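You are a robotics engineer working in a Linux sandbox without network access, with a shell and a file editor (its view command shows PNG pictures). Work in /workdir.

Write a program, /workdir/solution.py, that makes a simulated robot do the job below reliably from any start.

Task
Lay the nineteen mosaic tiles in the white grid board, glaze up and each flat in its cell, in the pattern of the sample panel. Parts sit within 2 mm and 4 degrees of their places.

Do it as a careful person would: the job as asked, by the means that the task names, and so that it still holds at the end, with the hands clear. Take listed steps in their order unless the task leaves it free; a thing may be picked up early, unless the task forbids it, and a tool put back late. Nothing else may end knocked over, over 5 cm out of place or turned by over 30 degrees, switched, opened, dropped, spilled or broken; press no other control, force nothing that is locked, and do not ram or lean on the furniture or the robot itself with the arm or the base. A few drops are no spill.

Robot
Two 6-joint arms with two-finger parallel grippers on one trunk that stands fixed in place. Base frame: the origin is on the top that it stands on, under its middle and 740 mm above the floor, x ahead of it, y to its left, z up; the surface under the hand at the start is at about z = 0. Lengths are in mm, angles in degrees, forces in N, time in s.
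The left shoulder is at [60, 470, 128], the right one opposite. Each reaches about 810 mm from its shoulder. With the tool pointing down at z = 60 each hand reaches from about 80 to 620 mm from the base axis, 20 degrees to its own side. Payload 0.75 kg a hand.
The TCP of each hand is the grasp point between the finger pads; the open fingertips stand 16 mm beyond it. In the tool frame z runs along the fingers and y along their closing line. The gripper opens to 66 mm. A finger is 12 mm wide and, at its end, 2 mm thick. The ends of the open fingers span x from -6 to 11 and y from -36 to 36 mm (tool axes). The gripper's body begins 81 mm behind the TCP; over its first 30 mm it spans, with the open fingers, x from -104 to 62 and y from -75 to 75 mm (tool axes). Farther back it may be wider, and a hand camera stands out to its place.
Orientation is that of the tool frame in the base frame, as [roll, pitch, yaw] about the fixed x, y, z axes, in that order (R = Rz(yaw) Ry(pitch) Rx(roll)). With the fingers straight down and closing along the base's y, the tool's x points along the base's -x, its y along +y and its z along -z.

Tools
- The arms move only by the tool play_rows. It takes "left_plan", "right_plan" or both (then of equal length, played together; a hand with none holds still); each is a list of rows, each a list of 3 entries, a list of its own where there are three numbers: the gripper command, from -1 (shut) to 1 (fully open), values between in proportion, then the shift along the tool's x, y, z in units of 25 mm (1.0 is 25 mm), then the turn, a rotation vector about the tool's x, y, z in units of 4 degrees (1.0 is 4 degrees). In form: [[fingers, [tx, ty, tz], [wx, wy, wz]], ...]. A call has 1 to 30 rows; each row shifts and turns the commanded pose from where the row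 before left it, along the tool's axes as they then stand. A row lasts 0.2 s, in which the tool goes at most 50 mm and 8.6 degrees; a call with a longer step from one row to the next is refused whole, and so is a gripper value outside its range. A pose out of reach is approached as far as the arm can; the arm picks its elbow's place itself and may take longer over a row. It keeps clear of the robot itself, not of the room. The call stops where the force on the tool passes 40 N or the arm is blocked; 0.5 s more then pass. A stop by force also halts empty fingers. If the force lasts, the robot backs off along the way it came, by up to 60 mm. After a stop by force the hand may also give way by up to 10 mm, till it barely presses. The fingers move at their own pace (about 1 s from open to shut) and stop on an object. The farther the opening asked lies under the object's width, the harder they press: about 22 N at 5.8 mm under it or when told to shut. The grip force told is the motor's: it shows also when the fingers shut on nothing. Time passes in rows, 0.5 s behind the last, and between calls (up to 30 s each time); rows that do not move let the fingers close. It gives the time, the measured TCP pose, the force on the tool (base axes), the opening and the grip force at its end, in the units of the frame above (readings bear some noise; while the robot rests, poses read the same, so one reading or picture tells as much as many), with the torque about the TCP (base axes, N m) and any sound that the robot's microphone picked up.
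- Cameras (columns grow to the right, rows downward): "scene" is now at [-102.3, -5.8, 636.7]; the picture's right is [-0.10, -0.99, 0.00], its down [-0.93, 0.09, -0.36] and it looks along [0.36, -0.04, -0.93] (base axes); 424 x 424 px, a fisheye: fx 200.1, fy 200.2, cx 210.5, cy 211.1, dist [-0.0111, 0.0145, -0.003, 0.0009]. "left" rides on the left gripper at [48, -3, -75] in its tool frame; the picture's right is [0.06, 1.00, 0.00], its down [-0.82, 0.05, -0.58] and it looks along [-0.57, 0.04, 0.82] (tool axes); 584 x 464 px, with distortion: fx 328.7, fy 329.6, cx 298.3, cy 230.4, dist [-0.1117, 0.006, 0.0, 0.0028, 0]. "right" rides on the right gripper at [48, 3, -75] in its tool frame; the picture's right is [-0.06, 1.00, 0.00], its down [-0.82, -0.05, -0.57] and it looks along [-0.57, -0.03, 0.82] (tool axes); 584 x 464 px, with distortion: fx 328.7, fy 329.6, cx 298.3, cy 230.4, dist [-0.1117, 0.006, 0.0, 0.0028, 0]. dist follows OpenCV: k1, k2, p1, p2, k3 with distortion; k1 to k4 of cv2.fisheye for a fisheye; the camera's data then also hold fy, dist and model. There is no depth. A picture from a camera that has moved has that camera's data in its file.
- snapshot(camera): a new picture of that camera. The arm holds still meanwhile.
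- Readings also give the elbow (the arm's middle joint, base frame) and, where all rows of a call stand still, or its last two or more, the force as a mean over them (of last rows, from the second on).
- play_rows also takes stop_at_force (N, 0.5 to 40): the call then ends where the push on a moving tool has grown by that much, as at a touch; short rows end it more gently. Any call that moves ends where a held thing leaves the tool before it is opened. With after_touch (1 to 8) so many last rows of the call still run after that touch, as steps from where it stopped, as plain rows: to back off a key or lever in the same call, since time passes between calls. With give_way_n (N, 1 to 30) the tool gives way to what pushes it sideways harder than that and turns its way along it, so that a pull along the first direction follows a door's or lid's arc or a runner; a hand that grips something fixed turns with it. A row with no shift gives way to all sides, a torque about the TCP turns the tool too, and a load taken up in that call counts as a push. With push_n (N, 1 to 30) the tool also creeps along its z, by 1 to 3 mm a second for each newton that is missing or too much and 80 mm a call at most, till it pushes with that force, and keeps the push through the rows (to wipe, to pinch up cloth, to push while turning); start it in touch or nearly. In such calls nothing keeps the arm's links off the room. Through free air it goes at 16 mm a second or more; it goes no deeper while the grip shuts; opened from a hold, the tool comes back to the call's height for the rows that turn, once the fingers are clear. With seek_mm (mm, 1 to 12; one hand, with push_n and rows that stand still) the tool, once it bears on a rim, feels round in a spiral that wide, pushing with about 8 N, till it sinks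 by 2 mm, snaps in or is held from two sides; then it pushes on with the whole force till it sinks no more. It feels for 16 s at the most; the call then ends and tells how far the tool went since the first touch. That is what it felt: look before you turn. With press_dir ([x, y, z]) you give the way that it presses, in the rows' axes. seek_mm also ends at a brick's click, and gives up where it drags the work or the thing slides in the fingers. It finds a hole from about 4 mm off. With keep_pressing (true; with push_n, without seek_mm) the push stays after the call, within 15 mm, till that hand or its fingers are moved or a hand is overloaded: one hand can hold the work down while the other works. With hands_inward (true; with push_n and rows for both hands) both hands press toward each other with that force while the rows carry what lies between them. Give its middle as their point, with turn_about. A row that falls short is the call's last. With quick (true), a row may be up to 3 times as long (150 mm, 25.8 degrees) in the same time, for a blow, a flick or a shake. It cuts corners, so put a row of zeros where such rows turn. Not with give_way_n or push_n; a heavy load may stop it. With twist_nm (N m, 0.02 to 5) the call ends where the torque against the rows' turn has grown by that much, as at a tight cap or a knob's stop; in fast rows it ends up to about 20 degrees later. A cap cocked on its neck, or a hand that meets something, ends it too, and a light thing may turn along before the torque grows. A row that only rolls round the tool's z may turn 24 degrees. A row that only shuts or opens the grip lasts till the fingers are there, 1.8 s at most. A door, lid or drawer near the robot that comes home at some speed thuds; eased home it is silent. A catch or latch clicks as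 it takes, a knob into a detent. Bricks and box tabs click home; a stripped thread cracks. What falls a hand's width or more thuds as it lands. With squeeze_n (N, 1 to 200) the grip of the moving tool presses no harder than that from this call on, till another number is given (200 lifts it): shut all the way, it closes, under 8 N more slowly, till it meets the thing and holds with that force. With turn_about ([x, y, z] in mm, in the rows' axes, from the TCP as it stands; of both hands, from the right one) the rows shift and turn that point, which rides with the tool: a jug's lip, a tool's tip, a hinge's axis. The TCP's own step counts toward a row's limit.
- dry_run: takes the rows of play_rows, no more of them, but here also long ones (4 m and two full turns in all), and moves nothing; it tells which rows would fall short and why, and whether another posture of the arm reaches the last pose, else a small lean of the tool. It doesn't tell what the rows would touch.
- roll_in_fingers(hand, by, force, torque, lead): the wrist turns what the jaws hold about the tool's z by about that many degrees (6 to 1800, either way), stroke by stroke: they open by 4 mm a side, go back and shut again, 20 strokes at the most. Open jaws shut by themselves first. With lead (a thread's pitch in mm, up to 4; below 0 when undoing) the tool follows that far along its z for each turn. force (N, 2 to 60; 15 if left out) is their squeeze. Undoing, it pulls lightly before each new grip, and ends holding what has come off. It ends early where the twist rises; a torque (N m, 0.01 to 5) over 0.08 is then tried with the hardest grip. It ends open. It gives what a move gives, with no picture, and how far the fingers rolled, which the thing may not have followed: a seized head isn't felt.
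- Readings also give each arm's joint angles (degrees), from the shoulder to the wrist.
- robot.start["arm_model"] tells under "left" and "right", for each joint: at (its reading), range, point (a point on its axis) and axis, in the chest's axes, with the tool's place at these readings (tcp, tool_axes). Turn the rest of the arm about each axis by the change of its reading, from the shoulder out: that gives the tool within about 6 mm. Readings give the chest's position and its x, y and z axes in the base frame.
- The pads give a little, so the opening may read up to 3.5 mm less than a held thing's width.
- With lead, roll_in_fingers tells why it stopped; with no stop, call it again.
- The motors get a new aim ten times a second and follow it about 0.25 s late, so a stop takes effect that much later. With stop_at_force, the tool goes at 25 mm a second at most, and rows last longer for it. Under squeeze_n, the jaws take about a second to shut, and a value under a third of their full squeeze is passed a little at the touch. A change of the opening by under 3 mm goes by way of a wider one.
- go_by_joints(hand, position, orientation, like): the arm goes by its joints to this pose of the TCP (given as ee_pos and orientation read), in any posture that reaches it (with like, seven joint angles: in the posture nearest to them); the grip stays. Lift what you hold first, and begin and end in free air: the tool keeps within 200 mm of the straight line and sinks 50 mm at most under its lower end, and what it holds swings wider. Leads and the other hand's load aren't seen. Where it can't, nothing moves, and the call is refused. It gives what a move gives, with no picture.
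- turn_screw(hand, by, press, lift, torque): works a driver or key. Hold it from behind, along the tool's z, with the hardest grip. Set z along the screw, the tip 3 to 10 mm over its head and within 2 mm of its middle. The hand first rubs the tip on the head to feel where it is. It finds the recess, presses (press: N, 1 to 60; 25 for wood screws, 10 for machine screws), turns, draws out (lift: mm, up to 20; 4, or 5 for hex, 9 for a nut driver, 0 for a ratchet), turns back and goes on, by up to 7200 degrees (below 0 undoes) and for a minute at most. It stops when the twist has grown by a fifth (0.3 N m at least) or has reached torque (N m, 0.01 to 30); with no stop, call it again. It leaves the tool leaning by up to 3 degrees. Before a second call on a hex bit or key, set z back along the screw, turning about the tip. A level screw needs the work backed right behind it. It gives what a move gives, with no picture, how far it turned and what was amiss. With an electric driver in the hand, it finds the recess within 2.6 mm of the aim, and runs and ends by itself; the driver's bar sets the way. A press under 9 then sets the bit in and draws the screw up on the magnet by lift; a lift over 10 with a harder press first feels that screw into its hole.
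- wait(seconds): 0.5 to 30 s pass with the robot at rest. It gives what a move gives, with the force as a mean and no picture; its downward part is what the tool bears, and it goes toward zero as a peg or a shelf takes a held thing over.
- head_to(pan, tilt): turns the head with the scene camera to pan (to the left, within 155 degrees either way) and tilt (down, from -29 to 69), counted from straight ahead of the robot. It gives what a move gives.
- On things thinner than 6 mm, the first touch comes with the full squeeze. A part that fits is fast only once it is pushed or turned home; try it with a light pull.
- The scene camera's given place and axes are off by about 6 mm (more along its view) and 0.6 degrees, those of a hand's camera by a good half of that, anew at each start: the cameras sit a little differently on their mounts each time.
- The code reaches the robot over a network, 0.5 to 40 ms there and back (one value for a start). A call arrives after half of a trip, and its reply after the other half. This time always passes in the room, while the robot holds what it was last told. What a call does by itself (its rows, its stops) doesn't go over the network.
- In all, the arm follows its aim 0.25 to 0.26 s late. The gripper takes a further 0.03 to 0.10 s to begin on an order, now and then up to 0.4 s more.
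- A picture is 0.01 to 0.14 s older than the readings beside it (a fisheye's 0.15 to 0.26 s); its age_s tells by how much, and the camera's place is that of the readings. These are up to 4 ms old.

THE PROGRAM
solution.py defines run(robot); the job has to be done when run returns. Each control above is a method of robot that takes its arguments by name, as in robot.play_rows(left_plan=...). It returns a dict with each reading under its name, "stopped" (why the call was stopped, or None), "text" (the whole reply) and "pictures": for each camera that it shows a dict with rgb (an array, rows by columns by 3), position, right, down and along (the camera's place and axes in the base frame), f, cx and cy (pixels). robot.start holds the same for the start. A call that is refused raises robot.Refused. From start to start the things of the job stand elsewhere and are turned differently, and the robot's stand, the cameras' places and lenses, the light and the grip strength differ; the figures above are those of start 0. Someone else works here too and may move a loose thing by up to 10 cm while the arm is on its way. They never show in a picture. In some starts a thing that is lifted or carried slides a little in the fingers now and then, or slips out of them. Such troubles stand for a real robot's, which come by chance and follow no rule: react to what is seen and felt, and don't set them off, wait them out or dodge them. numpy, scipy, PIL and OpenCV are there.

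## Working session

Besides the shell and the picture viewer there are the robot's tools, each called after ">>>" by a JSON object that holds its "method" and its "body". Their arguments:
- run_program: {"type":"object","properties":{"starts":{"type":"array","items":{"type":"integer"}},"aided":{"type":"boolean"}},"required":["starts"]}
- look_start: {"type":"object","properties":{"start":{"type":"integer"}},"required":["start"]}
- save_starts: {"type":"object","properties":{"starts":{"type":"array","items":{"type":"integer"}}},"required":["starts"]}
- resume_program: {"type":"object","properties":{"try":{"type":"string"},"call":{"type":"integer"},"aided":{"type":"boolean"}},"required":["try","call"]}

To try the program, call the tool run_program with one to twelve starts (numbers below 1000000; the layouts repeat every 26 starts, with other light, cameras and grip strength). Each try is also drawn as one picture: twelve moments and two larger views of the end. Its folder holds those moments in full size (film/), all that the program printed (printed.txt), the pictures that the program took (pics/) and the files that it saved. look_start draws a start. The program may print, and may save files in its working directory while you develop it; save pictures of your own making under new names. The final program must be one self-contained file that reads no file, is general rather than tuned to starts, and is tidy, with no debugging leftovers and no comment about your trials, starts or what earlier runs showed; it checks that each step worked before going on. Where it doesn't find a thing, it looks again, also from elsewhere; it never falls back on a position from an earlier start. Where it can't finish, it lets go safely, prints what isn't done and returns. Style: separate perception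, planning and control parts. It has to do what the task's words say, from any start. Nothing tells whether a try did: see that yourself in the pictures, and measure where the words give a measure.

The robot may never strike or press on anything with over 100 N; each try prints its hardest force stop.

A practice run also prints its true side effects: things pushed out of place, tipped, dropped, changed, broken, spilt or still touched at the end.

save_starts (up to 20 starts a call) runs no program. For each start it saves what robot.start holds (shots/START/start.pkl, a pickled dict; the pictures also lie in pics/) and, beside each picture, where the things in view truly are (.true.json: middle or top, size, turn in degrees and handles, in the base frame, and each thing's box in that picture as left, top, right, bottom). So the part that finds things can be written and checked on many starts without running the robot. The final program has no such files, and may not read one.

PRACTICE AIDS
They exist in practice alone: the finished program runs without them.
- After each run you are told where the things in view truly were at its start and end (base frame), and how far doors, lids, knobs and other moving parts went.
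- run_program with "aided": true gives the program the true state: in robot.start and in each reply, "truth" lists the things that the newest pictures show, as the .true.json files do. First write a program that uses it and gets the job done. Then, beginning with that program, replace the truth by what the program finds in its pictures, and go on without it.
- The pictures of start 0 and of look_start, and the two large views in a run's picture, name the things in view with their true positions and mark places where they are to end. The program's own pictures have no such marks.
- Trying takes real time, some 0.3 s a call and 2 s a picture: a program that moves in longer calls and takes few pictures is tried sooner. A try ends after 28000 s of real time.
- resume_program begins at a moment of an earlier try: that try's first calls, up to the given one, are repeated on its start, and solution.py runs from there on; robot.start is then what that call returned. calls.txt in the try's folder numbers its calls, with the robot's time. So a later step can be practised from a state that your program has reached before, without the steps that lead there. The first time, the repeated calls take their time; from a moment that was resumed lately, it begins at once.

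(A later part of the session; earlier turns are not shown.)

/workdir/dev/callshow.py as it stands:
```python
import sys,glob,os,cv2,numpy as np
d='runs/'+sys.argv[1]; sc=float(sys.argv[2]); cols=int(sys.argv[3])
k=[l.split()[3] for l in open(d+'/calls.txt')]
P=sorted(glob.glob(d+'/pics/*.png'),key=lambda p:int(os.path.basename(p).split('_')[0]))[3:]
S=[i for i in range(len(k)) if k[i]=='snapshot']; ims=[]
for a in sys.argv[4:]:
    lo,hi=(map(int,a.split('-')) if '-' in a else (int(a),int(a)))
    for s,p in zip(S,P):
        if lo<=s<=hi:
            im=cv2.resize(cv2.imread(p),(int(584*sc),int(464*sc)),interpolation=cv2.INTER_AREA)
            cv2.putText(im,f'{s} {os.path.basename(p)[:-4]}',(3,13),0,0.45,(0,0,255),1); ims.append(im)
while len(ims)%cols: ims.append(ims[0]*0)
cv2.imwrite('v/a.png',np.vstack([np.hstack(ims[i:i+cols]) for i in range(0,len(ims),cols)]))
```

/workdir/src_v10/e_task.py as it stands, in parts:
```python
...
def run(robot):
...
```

```bash
cd /workdir && cat src/e_task.py
```

```text
# ======================================================================
# The job
# ======================================================================

RELEASE_GAP = 7.0                 # a tile is let go just over the ribs, which guide it in
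RELEASE_OPENING = 2 * TILE_RADIUS + 4.5
FOOT_RADIUS = 105.0
DISTRUST = 4                      # failed grips after which a tile may be no tile
PATIENCE = 45                     # steps without progress after which the job is given up
HEAD_POSES = ((0, 55), (12, 46), (-12, 64))
WORK_AREA = np.array([[70, -705, -100], [745, 705, 100]])


@dataclass
class Load:
    tile: Tile                    # as it lay
    grip: Grip
    tool: np.ndarray              # the tool's pose when it was picked up
    held: np.ndarray              # the tile's pose in the tool's frame


class Job:
    def __init__(self, robot):
        self.robot = robot
        self.arms = {side: Arm(robot, side) for side in SIDES}
        self.active = None
        self.planner = self.board = self.pattern = None
        self.scene_fix = None     # leads from where the scene camera shows the board to where it is
        self.tiles = []           # loose tiles
        self.phantoms = []        # tiles that showed from afar but not from close by
        self.laid = {}            # cell -> colour
        self.unchecked = set()    # cells yet to be seen with their tile lying flat, or, if open, empty
        self.unfound = Counter()  # colours that the last search didn't find
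        self.load = None
        self.troubles = 0         # steps since the last progress
        self.last_setback = Setback("no progress is made")

    # ---------------------------------------------------------------- moving about

    def rest_pose(self, arm):
        x, y, _ = arm.kin.shoulder
        return tool_down((x + 190, y + np.sign(y) * 20, 270), 0)

    def rise(self, arm):
        if apply(arm.tool, FINGERTIP)[2] < CARRY_HEIGHT - 6:
            arm.glide(lifted(arm.tool))

    def travel(self, arm, target):
        self.rise(arm)
        poses = self.planner.route(arm.side, arm.tool, target)
        if poses is None:
            raise Setback(f"no clear way for the {arm.side} arm")
        arm.follow(poses)

    def use(self, side):
        """The arm of that side, with the other one out of its way; None puts both at rest."""
        if self.active not in (None, side):
            arm = self.arms[self.active]
            self.travel(arm, self.rest_pose(arm))
            arm.anchor(arm.aim)
        self.active = side
        return self.arms.get(side)

    def look_at(self, target, distance, swing=0.0, unlike=None):
        """Points a hand camera at a target, facing by swing away from the arm's line, or with None
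        as it faces now; returns its picture, or None."""
        def remoteness(side):
            return np.linalg.norm(target - self.arms[side].kin.shoulder) - 130 * (side == self.active)

        for side in sorted(SIDES, key=remoteness):
            arm = self.arms[side]
            facing = arm.kin.polar(arm.tool)[3] if swing is None else swing
            tool = self.planner.viewpoint(side, target, distance, facing, unlike)
            if tool is not None:
                self.travel(self.use(side), tool)
                return arm.look()
        return None

    def look_around(self, target, distance, unlike=None):
        """Pictures of a target from one side after the other."""
        views = (self.look_at(target, distance, swing, unlike) for swing in (None, 0, 70 * DEG, -70 * DEG))
        return (view for view in views if view is not None)

    # ---------------------------------------------------------------- getting to know the place

    def overviews(self):
        for pan, tilt in HEAD_POSES:
            self.robot.head_to(pan=pan, tilt=tilt)
            yield View(self.robot.snapshot(camera="scene")["pictures"]["scene"])

    def read_sample(self):
        for view in self.overviews():
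            board, panel = find_board(view, np.arange(0, 180, 2) * DEG), find_panel(view)
            if board is not None and panel is not None:
                break
        else:
            raise Setback("the grid board or the sample panel can't be seen")
        sample = read_pattern(view, panel)
        twist = np.round((yaw_of(board) - np.arctan2(panel[1, 0], panel[0, 0])) / (60 * DEG)) * 60 * DEG
        self.pattern = {cell: sample[np.linalg.norm(CELLS - spot, axis=1).argmin()]
                        for cell, spot in enumerate(apply(turn(2, twist), CELLS))}
        self.board = board
        self.planner = Planner({side: arm.kin for side, arm in self.arms.items()}, panel, find_table(view))
        trace('sample', ''.join(c[0] for c in sample), board[:3, 3], yaw_of(board) / DEG, panel[:3, 3])

    def board_from_head(self):
        for view in self.overviews():
            board = find_board(view, yaw_of(self.board) + np.arange(-60, 61, 2) * DEG)
            if board is not None:
                return board
        raise Setback("the grid board can't be seen")

    def find_board_again(self):
        board = self.scene_fix @ self.board_from_head()
        trace('board again', difference(board, self.board)[[0, 1, 5]] * [1, 1, 57.3])
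        if has_moved(board, self.board, 18):
            self.board = board

    def calibrate_arms(self):
        sightings, rough = [], self.board
        for side in SIDES[::-1]:
            arm, offsets, whites = self.use(side), [], []
            for tool in self.planner.calibration_poses(side, self.board):
                self.travel(arm, tool)
                view = arm.look()
                fingers = fit_fingers(view, arm.tool, arm.width)
                if fingers.score > 0.6:
                    offsets.append((inverse(arm.tool) @ fingers.frame)[:3, 3] + (arm.given_mount - arm.mount)[:3, 3])
                    arm.mount = pose(-np.median(offsets, 0)) @ arm.given_mount
                    view.camera, view.hidden[:] = arm.tool @ arm.mount, 0
                    hide_fingers(view, arm.tool, arm.width)
                fit = locate_board(view, self.board, {}, 30 if whites else 80)
                if fit is None or not offsets:
                    continue
                whites.append(np.median([face_colour(view, fit.frame @ pose(cell)) for cell in CELLS
                                         if view.sees(view.project(cell, fit.frame))], 0))
                sightings.append((side, arm.kin, arm.q, inverse(fit.frame) @ arm.tool))
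                errors, self.board, misfit = calibrate(sightings, rough)
                for other in self.arms.values():
                    other.errors = errors[other.side]
                trace('calibrated', side, round(misfit, 1), errors[side] / DEG, self.board[:3, 3], round(yaw_of(self.board) / DEG, 1), offsets[-1])
            if len(whites) < 3 or misfit > 8:
                raise Setback(f"the {side} hand's camera doesn't show the board where it should be")
            white = arm.cast * np.median(whites, 0)
            arm.cast = white / white.mean()
        self.use(None)
        if has_moved(self.board_from_head(), rough, 8):
            raise Setback("the board has been moved during the calibration")
        self.scene_fix = self.board @ inverse(rough)
        self.planner.shift_room((self.board - rough)[:2, 3])
        trace('room', self.planner.table.ravel(), self.planner.fence.ravel())

    def prepare(self):
        for arm in self.arms.values():
            arm.fold(self.rest_pose(arm))
        for attempts_left in (3, 2, 1, 0):
            try:
                self.use(None)
                self.read_sample()
                return self.calibrate_arms()
            except Setback as setback:
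                trace('SETBACK', setback)
                if not attempts_left:
                    raise

    # ---------------------------------------------------------------- keeping track of the tiles

    @property
    def wanted(self):
        return {cell: colour for cell, colour in self.pattern.items() if cell not in self.laid}

    @property
    def done(self):
        return set(self.laid) - self.unchecked

    @property
    def obstacles(self):
        return [tile.frame for tile in self.tiles] + [self.board @ seat(cell) for cell in self.laid]

    def missing(self):
        """The glazes that the open cells lack, unless there are as many tiles that show only their back."""
        known = Counter(tile.colour for tile in self.tiles if not tile.doubtful)
        lacking = Counter(self.wanted.values()) - known
        return lacking if sum(lacking.values()) > known[CLAY] else Counter()

    def over_cells(self, place, margin=54):
        return np.linalg.norm(apply(self.board, CELLS)[:, :2] - place[:2], axis=1).min() < margin

    def count_as_laid(self, cell):
        self.laid[cell] = self.pattern[cell]
        self.unchecked.add(cell)

    def suspect_cells(self, place, radius):
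        """Has the open cells near a place checked, since a white tile in one is easily missed."""
        self.unchecked |= {cell for cell in self.wanted if np.linalg.norm(apply(self.board, CELLS[cell])[:2] - place[:2]) < radius}

    def forget(self, tile):
        self.tiles.remove(tile)
        self.phantoms.append(tile)
        if tile.colour == "white" and not tile.in_cell:
            self.suspect_cells(tile.place, 28)

    def adopt(self, tiles):
        """Leaves tiles that have fallen into a cell of their colour there, to be checked like laid ones."""
        for tile, (cell, colour) in itertools.product(set(tiles), self.wanted.items()):
            offset = inverse(self.board @ seat(cell)) @ tile.frame
            if (tile.colour == colour and np.hypot(*offset[:2, 3]) < 5 and tilt_of(offset) < 15 * DEG
                    and abs(wrap(yaw_of(offset), 60 * DEG)) < 8 * DEG):
                trace('ADOPTED', cell, colour)
                self.tiles.remove(tile)
                self.count_as_laid(cell)

    def notice(self, view, around=None):
        """Takes note of the loose tiles in a picture, or of those around a place, and returns them."""
        board = None
        if around is None or self.over_cells(around, 90):
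            board = locate_board(view, self.board, self.laid, 10)

        def loose(frame, colour):
            place = frame[:3, 3]
            if around is not None and np.linalg.norm(place[:2] - around[:2]) > 75:
                return False
            if box_distance([place], WORK_AREA)[0] > 0 or self.planner.panel_distance([place])[0] < 10:
                return False
            if not self.over_cells(place, 30):
                return True
            if board is None:
                return False
            cell = cell_taken_for(view, board.frame, self.laid, frame, colour)
            known = any(tile.in_cell and np.linalg.norm(tile.place[:2] - place[:2]) < 12 for tile in self.tiles)
            return cell is None or known and cell not in self.laid

        noticed = []
        for tile in find_tiles(view, loose):
            known = min(self.tiles, key=lambda other: np.linalg.norm(other.place[:2] - tile.place[:2]), default=None)
            if known is None or np.linalg.norm(known.place[:2] - tile.place[:2]) > 36:
                self.tiles.append(tile)
                known = tile
                for phantom in self.phantoms:
                    if np.linalg.norm(phantom.place[:2] - tile.place[:2]) < 20:
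                        tile.setbacks, tile.doubtful = phantom.setbacks, around is None
            known.update(tile, around is not None or tile.distance < known.distance + 30)
            if tilt_of(tile.frame) < STEEPEST:
                self.planner.widen(tile.place)
            noticed.append(known)
            trace('tile', tile)
        return noticed

    def look_for_fallen(self, place):
        """Looks at a place from several sides till the tile that has fallen there is found."""
        for view in self.look_around(np.r_[place[:2], TILE_LEVEL], 240):
            self.adopt(self.notice(view))
            if not self.missing() - self.unfound:
                return

    def search(self):
        """Looks over the table, and again from other sides, till the tiles for all open cells are known."""
        spots = TABLE_SPOTS[self.planner.panel_distance(TABLE_SPOTS) > 25]
        spots = spots[np.min([np.linalg.norm(spots - arm.kin.shoulder * [1, 1, 0], axis=1) for arm in self.arms.values()], 0) > 115]
        for distance, swing in ((330, 0), (260, 35 * DEG), (260, -35 * DEG)):
            unseen = spots
            while len(unseen) and self.missing():
                hand = self.arms[self.active or SIDES[0]].tool[:3, 3]
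                gaps = np.linalg.norm(unseen[:, None] - unseen, axis=2)
                target = unseen[np.argmax((gaps < 0.45 * distance).sum(1) - np.linalg.norm(unseen - hand, axis=1) / 25)]
                done = np.linalg.norm(unseen - target, axis=1) < 70
                view = self.look_at(target, distance, swing)
                if view is not None:
                    self.notice(view)
                    done |= view.sees(view.project(unseen[:, None] + hexagon(30))).all(1) & (
                        np.linalg.norm(unseen - view.camera[:3, 3], axis=1) < 1.35 * distance)
                unseen = unseen[~done]
            trace('searched', len(self.tiles), dict(self.missing()))
            if not self.missing():
                break
            self.use(None)
            self.find_board_again()
        self.unfound = self.missing()
        if self.unfound["white"]:
            self.unchecked |= set(self.wanted)

    # ---------------------------------------------------------------- picking and laying

    def take_aim(self, arm, move):
        """Looks at the tile from above its grip; False if it lies otherwise than the plan assumed."""
        tile, before = move.tile, replace(move.tile)
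        if arm.opening < arm.FULL_OPENING:
            arm.open_to(arm.FULL_OPENING)
        self.travel(arm, tile.frame @ move.grip.tool @ shift(z=-LOOK_BACK))
        view = arm.look()
        if tile not in self.notice(view, before.place):
            frame = refit_tile(view, before.frame, tile.colour, 5)
            if frame is None or self.over_cells(frame[:3, 3], 30) and not tile.in_cell:
                self.forget(tile)
                raise Setback("a tile is no longer where it was")
            tile.update(describe(view, frame))
        sunk = self.over_cells(tile.place, 8) and tilt_of(tile.frame) < LEANING
        move.grip = replace(move.grip, flat=int(np.argmax(FLATS @ tile.frame[:3, :3].T @ arm.tool[:3, 1])),
                            depth=SHALLOW_DEPTH if sunk else GRIP_DEPTH)
        cost = self.planner.pick_cost(arm.side, tile, move.grip, self.obstacles, 1.2)
        best = self.planner.grips(tile, self.obstacles).get((arm.side, move.grip.pitch), [np.inf])[0]
        trace('aim', round(cost, 1), round(best, 1), len(tile.clutter) // 3, move.grip.clutter(tile, 2), move.grip.flat)
< truncated lines 305-346 >
...ot) + 2 * UP) @ arm.tool)

    def see_load(self, arm, fresh=False):
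        """Finds the carried tile's pose in the fingers; returns the picture with that tile masked.
        A fresh look also names its glaze anew, of which only orange is beyond doubt from afar."""
        view, tile = arm.look(), self.load.tile
        held = fit_held(view, arm.tool, self.load.held, tile.colour, fresh) if arm.holds_tile else None
        if held is None:
            raise Setback("the tile in the fingers can't be made out")
        self.load.held = held
        if fresh and tile.colour != "orange":
            tile.colour = glaze_of(face_colour(view, arm.tool @ held))
        view.hide(TILE_BODY, arm.tool @ held, 4)
        trace('held', arm, held)
        return view

    def see_board(self, view, doubtful=()):
        fit = locate_board(view, self.board, self.laid, 10, doubtful)
        if fit is None:
            self.find_board_again()
            fit = locate_board(view, self.board, self.laid, 20, doubtful, sure=True)
        if fit is None:
            raise Setback("the board can't be made out from the hand")
        self.board = fit.frame
        trace('board', fit.frame[:3, 3], round(yaw_of(fit.frame) / DEG, 2), round(tilt_of(fit.frame) / DEG, 2))

    def lay(self, arm, cell):
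        """Carries the held tile to a cell, guides it over the middle by sight and lets it go."""
        self.rise(arm)
        self.see_load(arm, fresh=True)
        if self.load.tile.colour != self.pattern[cell]:
            raise Setback("the tile in the fingers has another glaze than it seemed to have")
        cost, twist = self.planner.best_drop(arm.side, self.board, seat(cell), self.load.held, self.obstacles, 1)
        if np.isinf(cost) or tilt_of(self.load.held) > 40 * DEG:
            raise Setback("a tile can't be laid the way it is held")
        spot = seat(cell) @ turn(2, twist) @ shift(z=RELEASE_GAP)
        self.travel(arm, lifted(self.board @ spot @ inverse(self.load.held)))
        for attempt in range(8):
            self.see_board(self.see_load(arm))
            held = self.load.held
            miss = difference(arm.tool @ held, self.board @ spot)
            aside = np.hypot(*miss[:2])
            trace('lay', attempt, miss * [1, 1, 1, 57.3, 57.3, 57.3])
            slack = 1 + 0.1 * attempt
            if aside + 10 * abs(miss[5]) < 1.05 * slack and abs(miss[2]) < 1.7 * slack and np.hypot(*miss[3:5]) < 3 * DEG:
                trace('RELEASE', miss * [1, 1, 1, 57.3, 57.3, 57.3])
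                return self.let_go(arm)
            target = self.board @ spot @ inverse(held)
            if aside > 30 or self.planner.strain(arm.side, target, slack=1.5) == np.inf:
                raise Setback("the cell or the tile has moved too far for the planned way")
            if aside > 4 or np.linalg.norm(miss[3:]) > 5 * DEG:
                if miss[2] < 10:
                    arm.glide(shift(z=12) @ arm.tool, 6)
                arm.glide(shift(z=16) @ target)
                arm.settle(shift(z=16) @ target, held, (1.5, 2.0, 1.5 * DEG, 1.5 * DEG), 3)
                continue
            if miss[2] > 6:
                arm.glide(shift(z=3) @ target, 7)
            arm.settle(target, held, (0.75, 1.4, 2.2 * DEG, 1.1 * DEG), 6)
        raise Setback("a tile doesn't come to rest over its place")

    def let_go(self, arm):
        arm.open_to(RELEASE_OPENING)
        self.load = None

    def withdraw(self, arm):
        arm.glide(shift(z=14) @ arm.tool, 5)
        arm.opening = arm.FULL_OPENING
        arm.glide(lifted(shift(z=8) @ arm.tool))

    def set_down(self, arm, tool, tile):
        """Lowers the held tile onto a surface, which also levels it; tile is its record as it then lies."""
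        self.travel(arm, lifted(tool))
        arm.glide(shift(z=5) @ tool, 6)
        arm.settle(shift(z=1.5) @ tool, pose(FINGERTIP), (2.5, 1.5, 3 * DEG, 3 * DEG), 3)
        self.let_go(arm)
        self.tiles.append(tile)
        self.withdraw(arm)

    def set_aside(self, arm, spots):
        """Sets the held tile down on the best of these relay spots, or else where it was picked up."""
        load = self.load
        relay = self.planner.set_down(arm.side, self.board, spots, load.grip, self.obstacles)
        if relay is None or self.planner.route(arm.side, lifted(arm.tool), lifted(relay[1])) is None:
            load.tile.setbacks.append(load.tool)
            return self.set_down(arm, load.tool, load.tile)
        spot, tool = relay
        self.set_down(arm, tool, Tile(self.board @ spot, load.tile.colour, np.inf))
        self.notice(arm.look(), self.tiles[-1].place)

    def deliver(self, arm, cell):
        """Lays the held tile in a cell. One that slips out over the cell counts as laid till checked."""
        for attempts_left in (2, 1, 0):
            try:
                self.lay(arm, cell)
                break
            except Setback as setback:
                trace('SETBACK', 'lay:', setback)
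                aside = np.linalg.norm(apply(arm.tool, FINGERTIP)[:2] - (self.board @ seat(cell))[:2, 3])
                if not arm.holds_tile and aside < 20:
                    self.load = None
                    break
                if not arm.holds_tile or not attempts_left:
                    raise
        self.count_as_laid(cell)
        self.withdraw(arm)

    def turn_over(self, arm):
        """Turns the held tile past the upright, just over the table, and lets it tip onto its back."""
        tool = self.planner.tipping_pose(arm.side, self.board, self.load.grip, self.obstacles)
        if tool is None:
            raise Setback("there is no room to turn a tile over")
        self.travel(arm, shift(z=30) @ tool)
        arm.glide(tool)
        arm.open_to(arm.FULL_OPENING)
        self.load = None
        arm.glide(shift(z=30) @ tool)
        trace('TURNED', apply(tool, FINGERTIP), round(yaw_of(tool) / DEG), self.arms[self.active].q / DEG)
        self.look_for_fallen(apply(tool, FINGERTIP))

    # ---------------------------------------------------------------- checking and mending

    def look_twice(self, cell, distance, swing):
        """Pictures of a cell from two directions, each with the board's pose in it."""
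        sights, eye = [], None
        for facing in (swing, None):
            view = self.look_at((self.board @ seat(cell))[:3, 3], distance, facing, eye)
            if view is None:
                raise Setback("a cell can't be looked at")
            self.see_board(view, [cell])
            sights.append((view, self.board))
            eye = view.camera[:3, 3]
        return sights

    def push(self, place, gap, offsets):
        """Brings the shut fingertips to a gap over a place and leads them through these offsets from it."""
        arm = self.arms[self.active]
        touch = self.planner.touch_pose(arm.side, place, yaw_of(arm.tool))
        if touch is not None:
            arm.open_to(0)
            self.travel(arm, shift(z=40) @ touch)
            arm.glide(shift(z=gap + 2) @ touch)
            arm.settle(shift(z=gap) @ touch, pose(FINGERTIP), (2.0, 1.5, 3 * DEG, 5 * DEG), 2)
            arm.follow([pose(offset) @ touch for offset in offsets])
            self.withdraw(arm)

    def nudge(self, cell, offset):
        """Rests the fingers on a tile that has caught on a rib, and draws it into its cell."""
        place = self.board @ seat(cell)
        way = -unit((place @ offset - place)[:3, 3] * [1, 1, 0]) * (np.hypot(*offset[:2, 3]) + 2.5)
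        trace('NUDGED', way)
        self.push((place @ offset)[:3, 3], 4, [way * share - depth * UP for share, depth in
                                               ((0, 0), (0, 3), (0, 5), (0, 5), (0.3, 5), (0.6, 5), (1, 5), (1, 5))])

    def tip_over(self, tile):
        """Pushes on the glaze of a tile that stands on its edge, so that it falls on its back."""
        if not any(tile in self.notice(view, tile.place) for view in self.look_around(tile.place, 200)):
            self.forget(tile)
            raise Setback("a tile no longer stands where it did")
        if tile.stands:
            sides = (glazed_side(view, tile.frame) for view in self.look_around(tile.place, 220, tile.place + UP))
            side = next((side for side in sides if side is not None), tile.frame[:3, 2])
            middle, way = apply(tile.frame, -TILE_THICKNESS / 2 * UP), -unit(side * [1, 1, 0])
            self.tiles.remove(tile)
            trace('TIPPING', middle, way, round(side @ tile.frame[:3, 2]))
            self.push(middle - 25 * way + 11 * UP, 0, [way * reach for reach in range(6, 45, 6)])
            self.look_for_fallen(middle + 30 * way)

    def inspect(self, cell):
        """Makes sure that an open cell is empty, or takes note of the tile in it."""
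        place = self.board @ seat(cell)
        if any(tile.covers(self.board, cell) for tile in self.tiles):
            return
        sights = self.look_twice(cell, 170, None)
        offset = seating(sights, cell, "white")
        self.unchecked.remove(cell)
        if offset is not None:
            trace('IN CELL', cell, offset[:3, 3])
            self.tiles.append(Tile(self.board @ seat(cell) @ offset, glaze_in(sights, cell), np.inf, in_cell=True))
            return self.adopt(self.tiles[-1:])
        for view, _ in sights:
            for tile in self.notice(view, place[:3, 3]):
                tile.in_cell = self.over_cells(tile.place, 30)

    def bed_in(self, cell):
        """Makes sure that the right tile lies flat in its cell; any other counts as loose again."""
        colour, nudges = self.laid[cell], 0
        for swing in (None, 0, 50 * DEG, -50 * DEG, 0):
            sights = self.look_twice(cell, 160 + 15 * (self.troubles % 5), swing)
            offset = seating(sights, cell, colour, 0.05 - 0.035 * nudges)
            trace('seating', cell, colour, offset, self)
            if offset is not None and glaze_in(sights, cell) not in (colour, "white"):
                colour = glaze_in(sights, cell)
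                break
            if is_seated(offset):
                return self.unchecked.remove(cell)
            if offset is None and swing is not None or nudges == 3:
                break
            if offset is not None:
                self.nudge(cell, offset)
                nudges += 1
        del self.laid[cell]
        if offset is not None:
            self.unchecked.remove(cell)
            self.tiles.append(Tile(self.board @ seat(cell) @ offset, colour, np.inf, in_cell=True))
        self.notice(sights[-1][0])
        raise Setback("a cell doesn't show its tile lying flat")

    def recover(self):
        """After a setback: sets down what is held, gets the hand clear, and looks for a tile that has left it."""
        arm = self.arms[self.active or SIDES[0]]
        arm.trim[:] = 0
        if self.load and arm.holds_tile:
            from_corner = any(np.linalg.norm((self.board @ spot)[:3, 3] - self.load.tile.place) < 30 for spot in RELAY_SPOTS)
            return self.set_aside(arm, [] if from_corner else self.planner.free_spots(self.board, self.obstacles))
        lost, self.load = self.load, None
        self.rise(arm)
        if arm.opening < arm.FULL_OPENING:
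            arm.open_to(arm.FULL_OPENING)
        self.tiles = [tile for tile in self.tiles if len(tile.setbacks) < DISTRUST or not self.over_cells(tile.place)]
        if lost:
            place = apply(arm.tool, FINGERTIP)
            self.look_for_fallen(place)
            if lost.tile.colour == "white" and self.missing():
                self.suspect_cells(place, 100)

    # ---------------------------------------------------------------- the whole

    def step(self):
        """Checks cells, or lays a standing tile flat, or looks for missing ones, or else moves the next one."""
        if self.unchecked & set(self.laid):
            return self.bed_in(min(self.unchecked & set(self.laid)))
        for tile in self.tiles:
            if tile.stands:
                return self.tip_over(tile)
        for cell in sorted(self.unchecked):
            self.inspect(cell)
        if self.missing() - self.unfound:
            return self.search()
        if self.unchecked & set(self.laid) or any(tile.stands for tile in self.tiles):
            return
        empty = {cell: colour for cell, colour in self.wanted.items() if cell not in self.unchecked}
        move = self.planner.next_move(self.board, empty, self.tiles, self.laid)
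        if move is None:
            self.tiles, self.unfound = [], Counter()
            self.troubles += PATIENCE // 3
            raise Setback("no tile can be brought to an open cell")
        trace('MOVE', len(self.laid), move.side, move.tile.colour, move.tile.place, 'tilt', round(tilt_of(move.tile.frame) / DEG), 'grip', round(move.grip.pitch / DEG), move.grip.slide, round(move.grip.twist / DEG), 'cell', move.cell, 'cost', round(move.cost, 1))
        arm = self.use(move.side)
        try:
            if not self.take_aim(arm, move):
                return
            self.pick(arm, move)
        except Setback:
            move.tile.setbacks.append(move.tile.frame @ move.grip.tool)
            move.tile.doubtful |= len(move.tile.setbacks) >= DISTRUST
            raise
        if move.cell is not None:
            self.deliver(arm, move.cell)
        elif move.spot is not None:
            self.set_aside(arm, [move.spot])
        else:
            self.turn_over(arm)

    def persist(self):
        """Goes on step by step till all tiles are laid and checked, or no more progress is made."""
        best, upset = len(self.done), False
        while len(self.done) < len(CELLS) and self.troubles < PATIENCE:
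            try:
                self.recover() if upset else self.step()
                upset = False
            except Setback as setback:
                trace('SETBACK', setback)
                self.last_setback, upset = setback, True
            self.troubles, best = (0, len(self.done)) if len(self.done) > best else (self.troubles + 1, best)
        if len(self.done) < len(CELLS):
            raise self.last_setback

    def work(self):
        self.prepare()
        self.persist()
        self.unchecked = set(self.laid)
        trace('REVIEW')
        self.persist()

    def clear_hands(self):
        for _ in range(3):
            try:
                self.recover()
                return self.use(None)
            except Setback as setback:
                print(f"While clearing the hands: {setback}.")

    def report(self):
        if len(self.done) < len(CELLS):
            print(f"Not done: {len(CELLS) - len(self.laid)} tiles aren't laid, {len(self.laid) - len(self.done)} aren't checked.")
        else:
            print(f"All {len(CELLS)} tiles lie flat in their cells.")


def run(robot):
    job = Job(robot)
    try:
        job.work()
    except (Setback, robot.Refused) as setback:
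        print(f"Gave up: {setback}.")
    job.clear_hands()
    job.report()
    trace('end', job)
```

```bash
cd /workdir && awk '$2>=300 && $2<=2002 && $4=="head_to"{printf "%s@%s ", $1,$2}' runs/045_start181/calls.txt; echo; rm -f v/a.png; python3 dev/callshow.py 045_start181 0.33 8 160-300
```

```text
282@530.4 356@677.9 424@821.4 853@1525.6 928@1669.9 996@1811.0 
```

View /workdir/v/a.png

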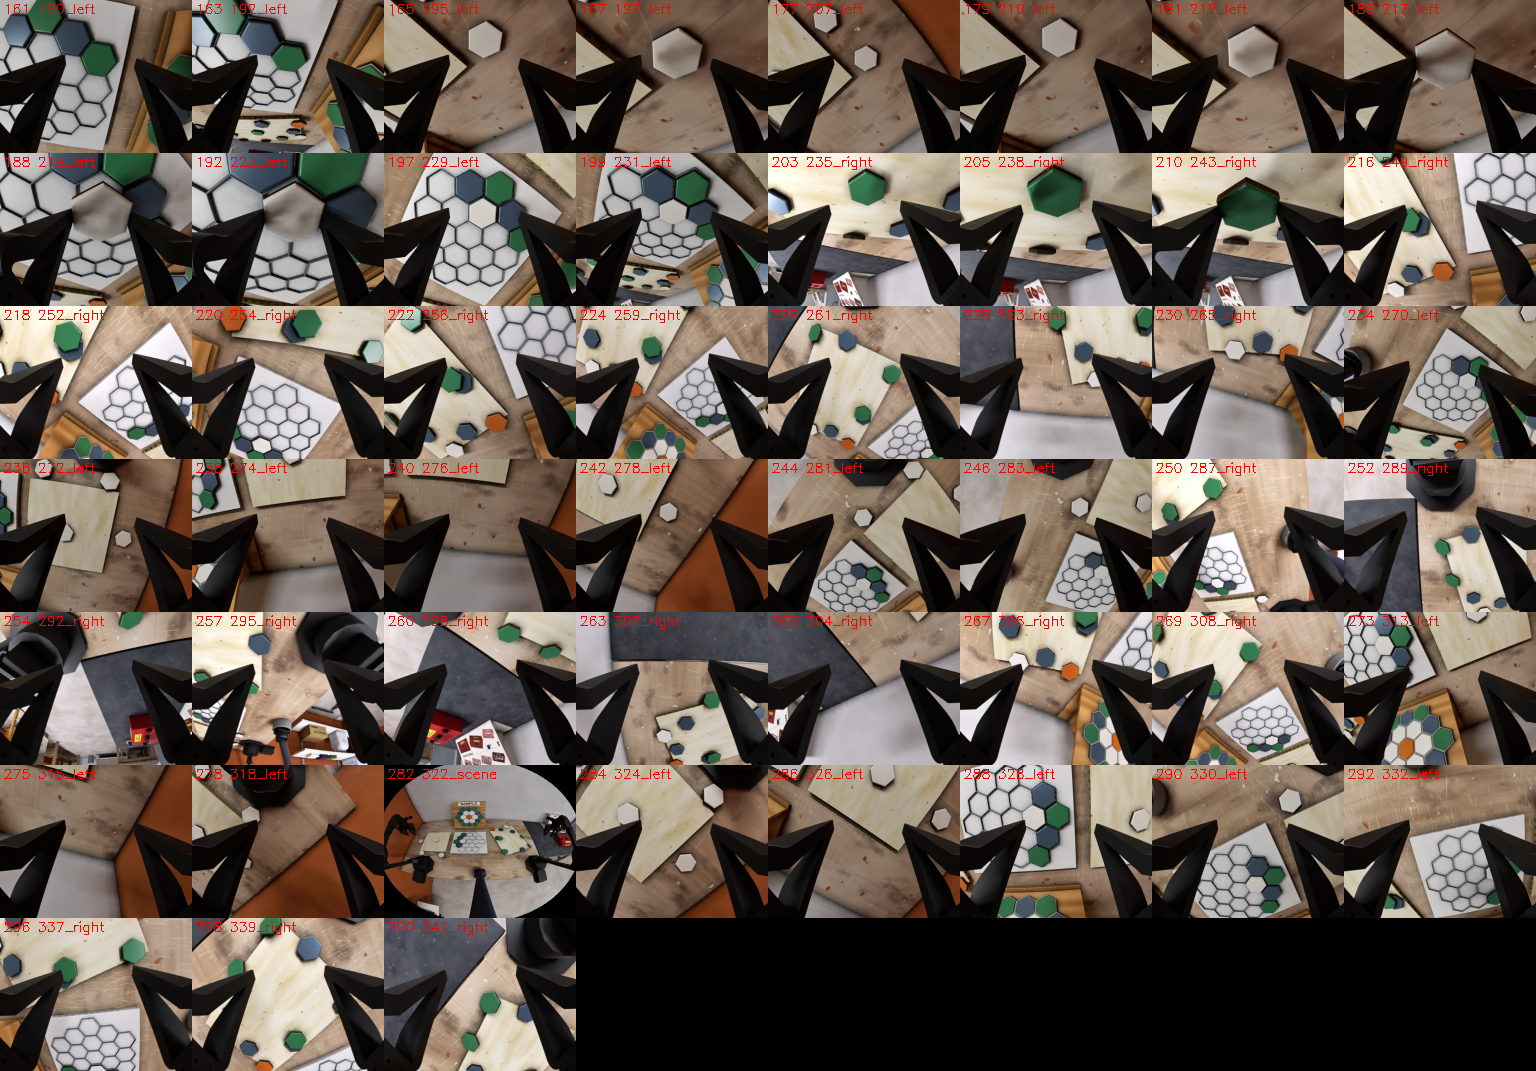

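```bash
cd /workdir && rm -f v/a.png; python3 dev/callshow.py 045_start181 0.33 8 424-480 770-815 990-1040
```

```text
(no output)
```

View /workdir/v/a.png

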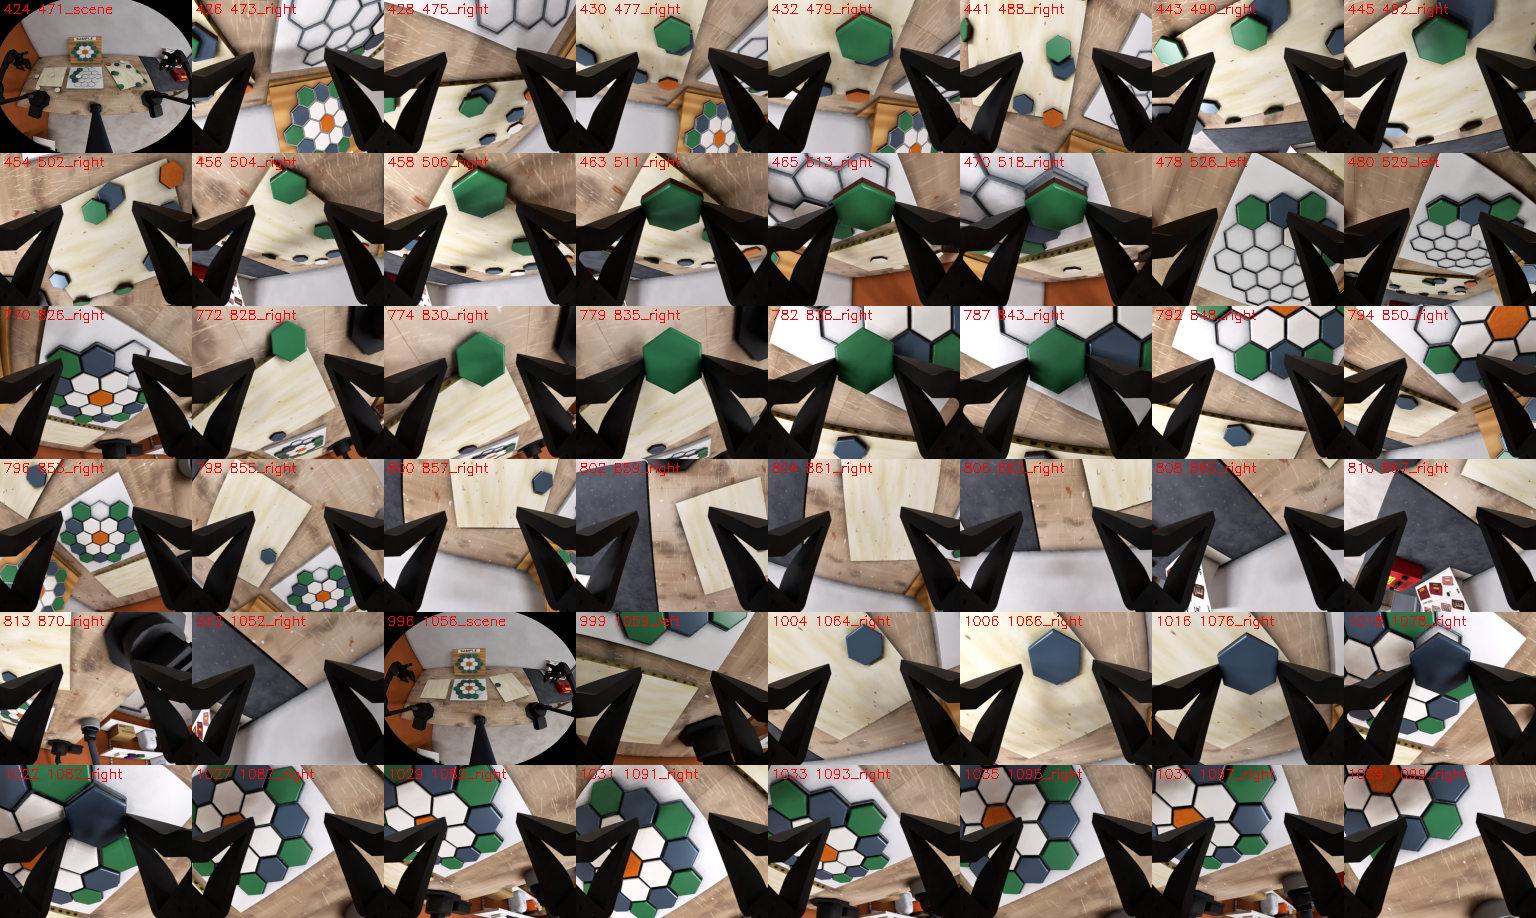

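```bash
cd /workdir && rm -f v/a.png; python3 - <<'E'
import subprocess,cv2,numpy as np
rows=[]
for d,r in (('045_start180','134-152'),('045_start184','162-180'),('045_start174','464-482'),('045_start179','97-113'),('045_start179','159-175'),('045_start179','393-409'),('045_start179','548-564'),('045_start182','219-235'),('045_start182','462-478')):
    subprocess.run(['python3','dev/callshow.py',d,'0.33','8',r]); im=cv2.imread('v/a.png'); rows.append(im[:153])
cv2.imwrite('v/a.png',np.vstack(rows))
E
```

```text
(no output)
```

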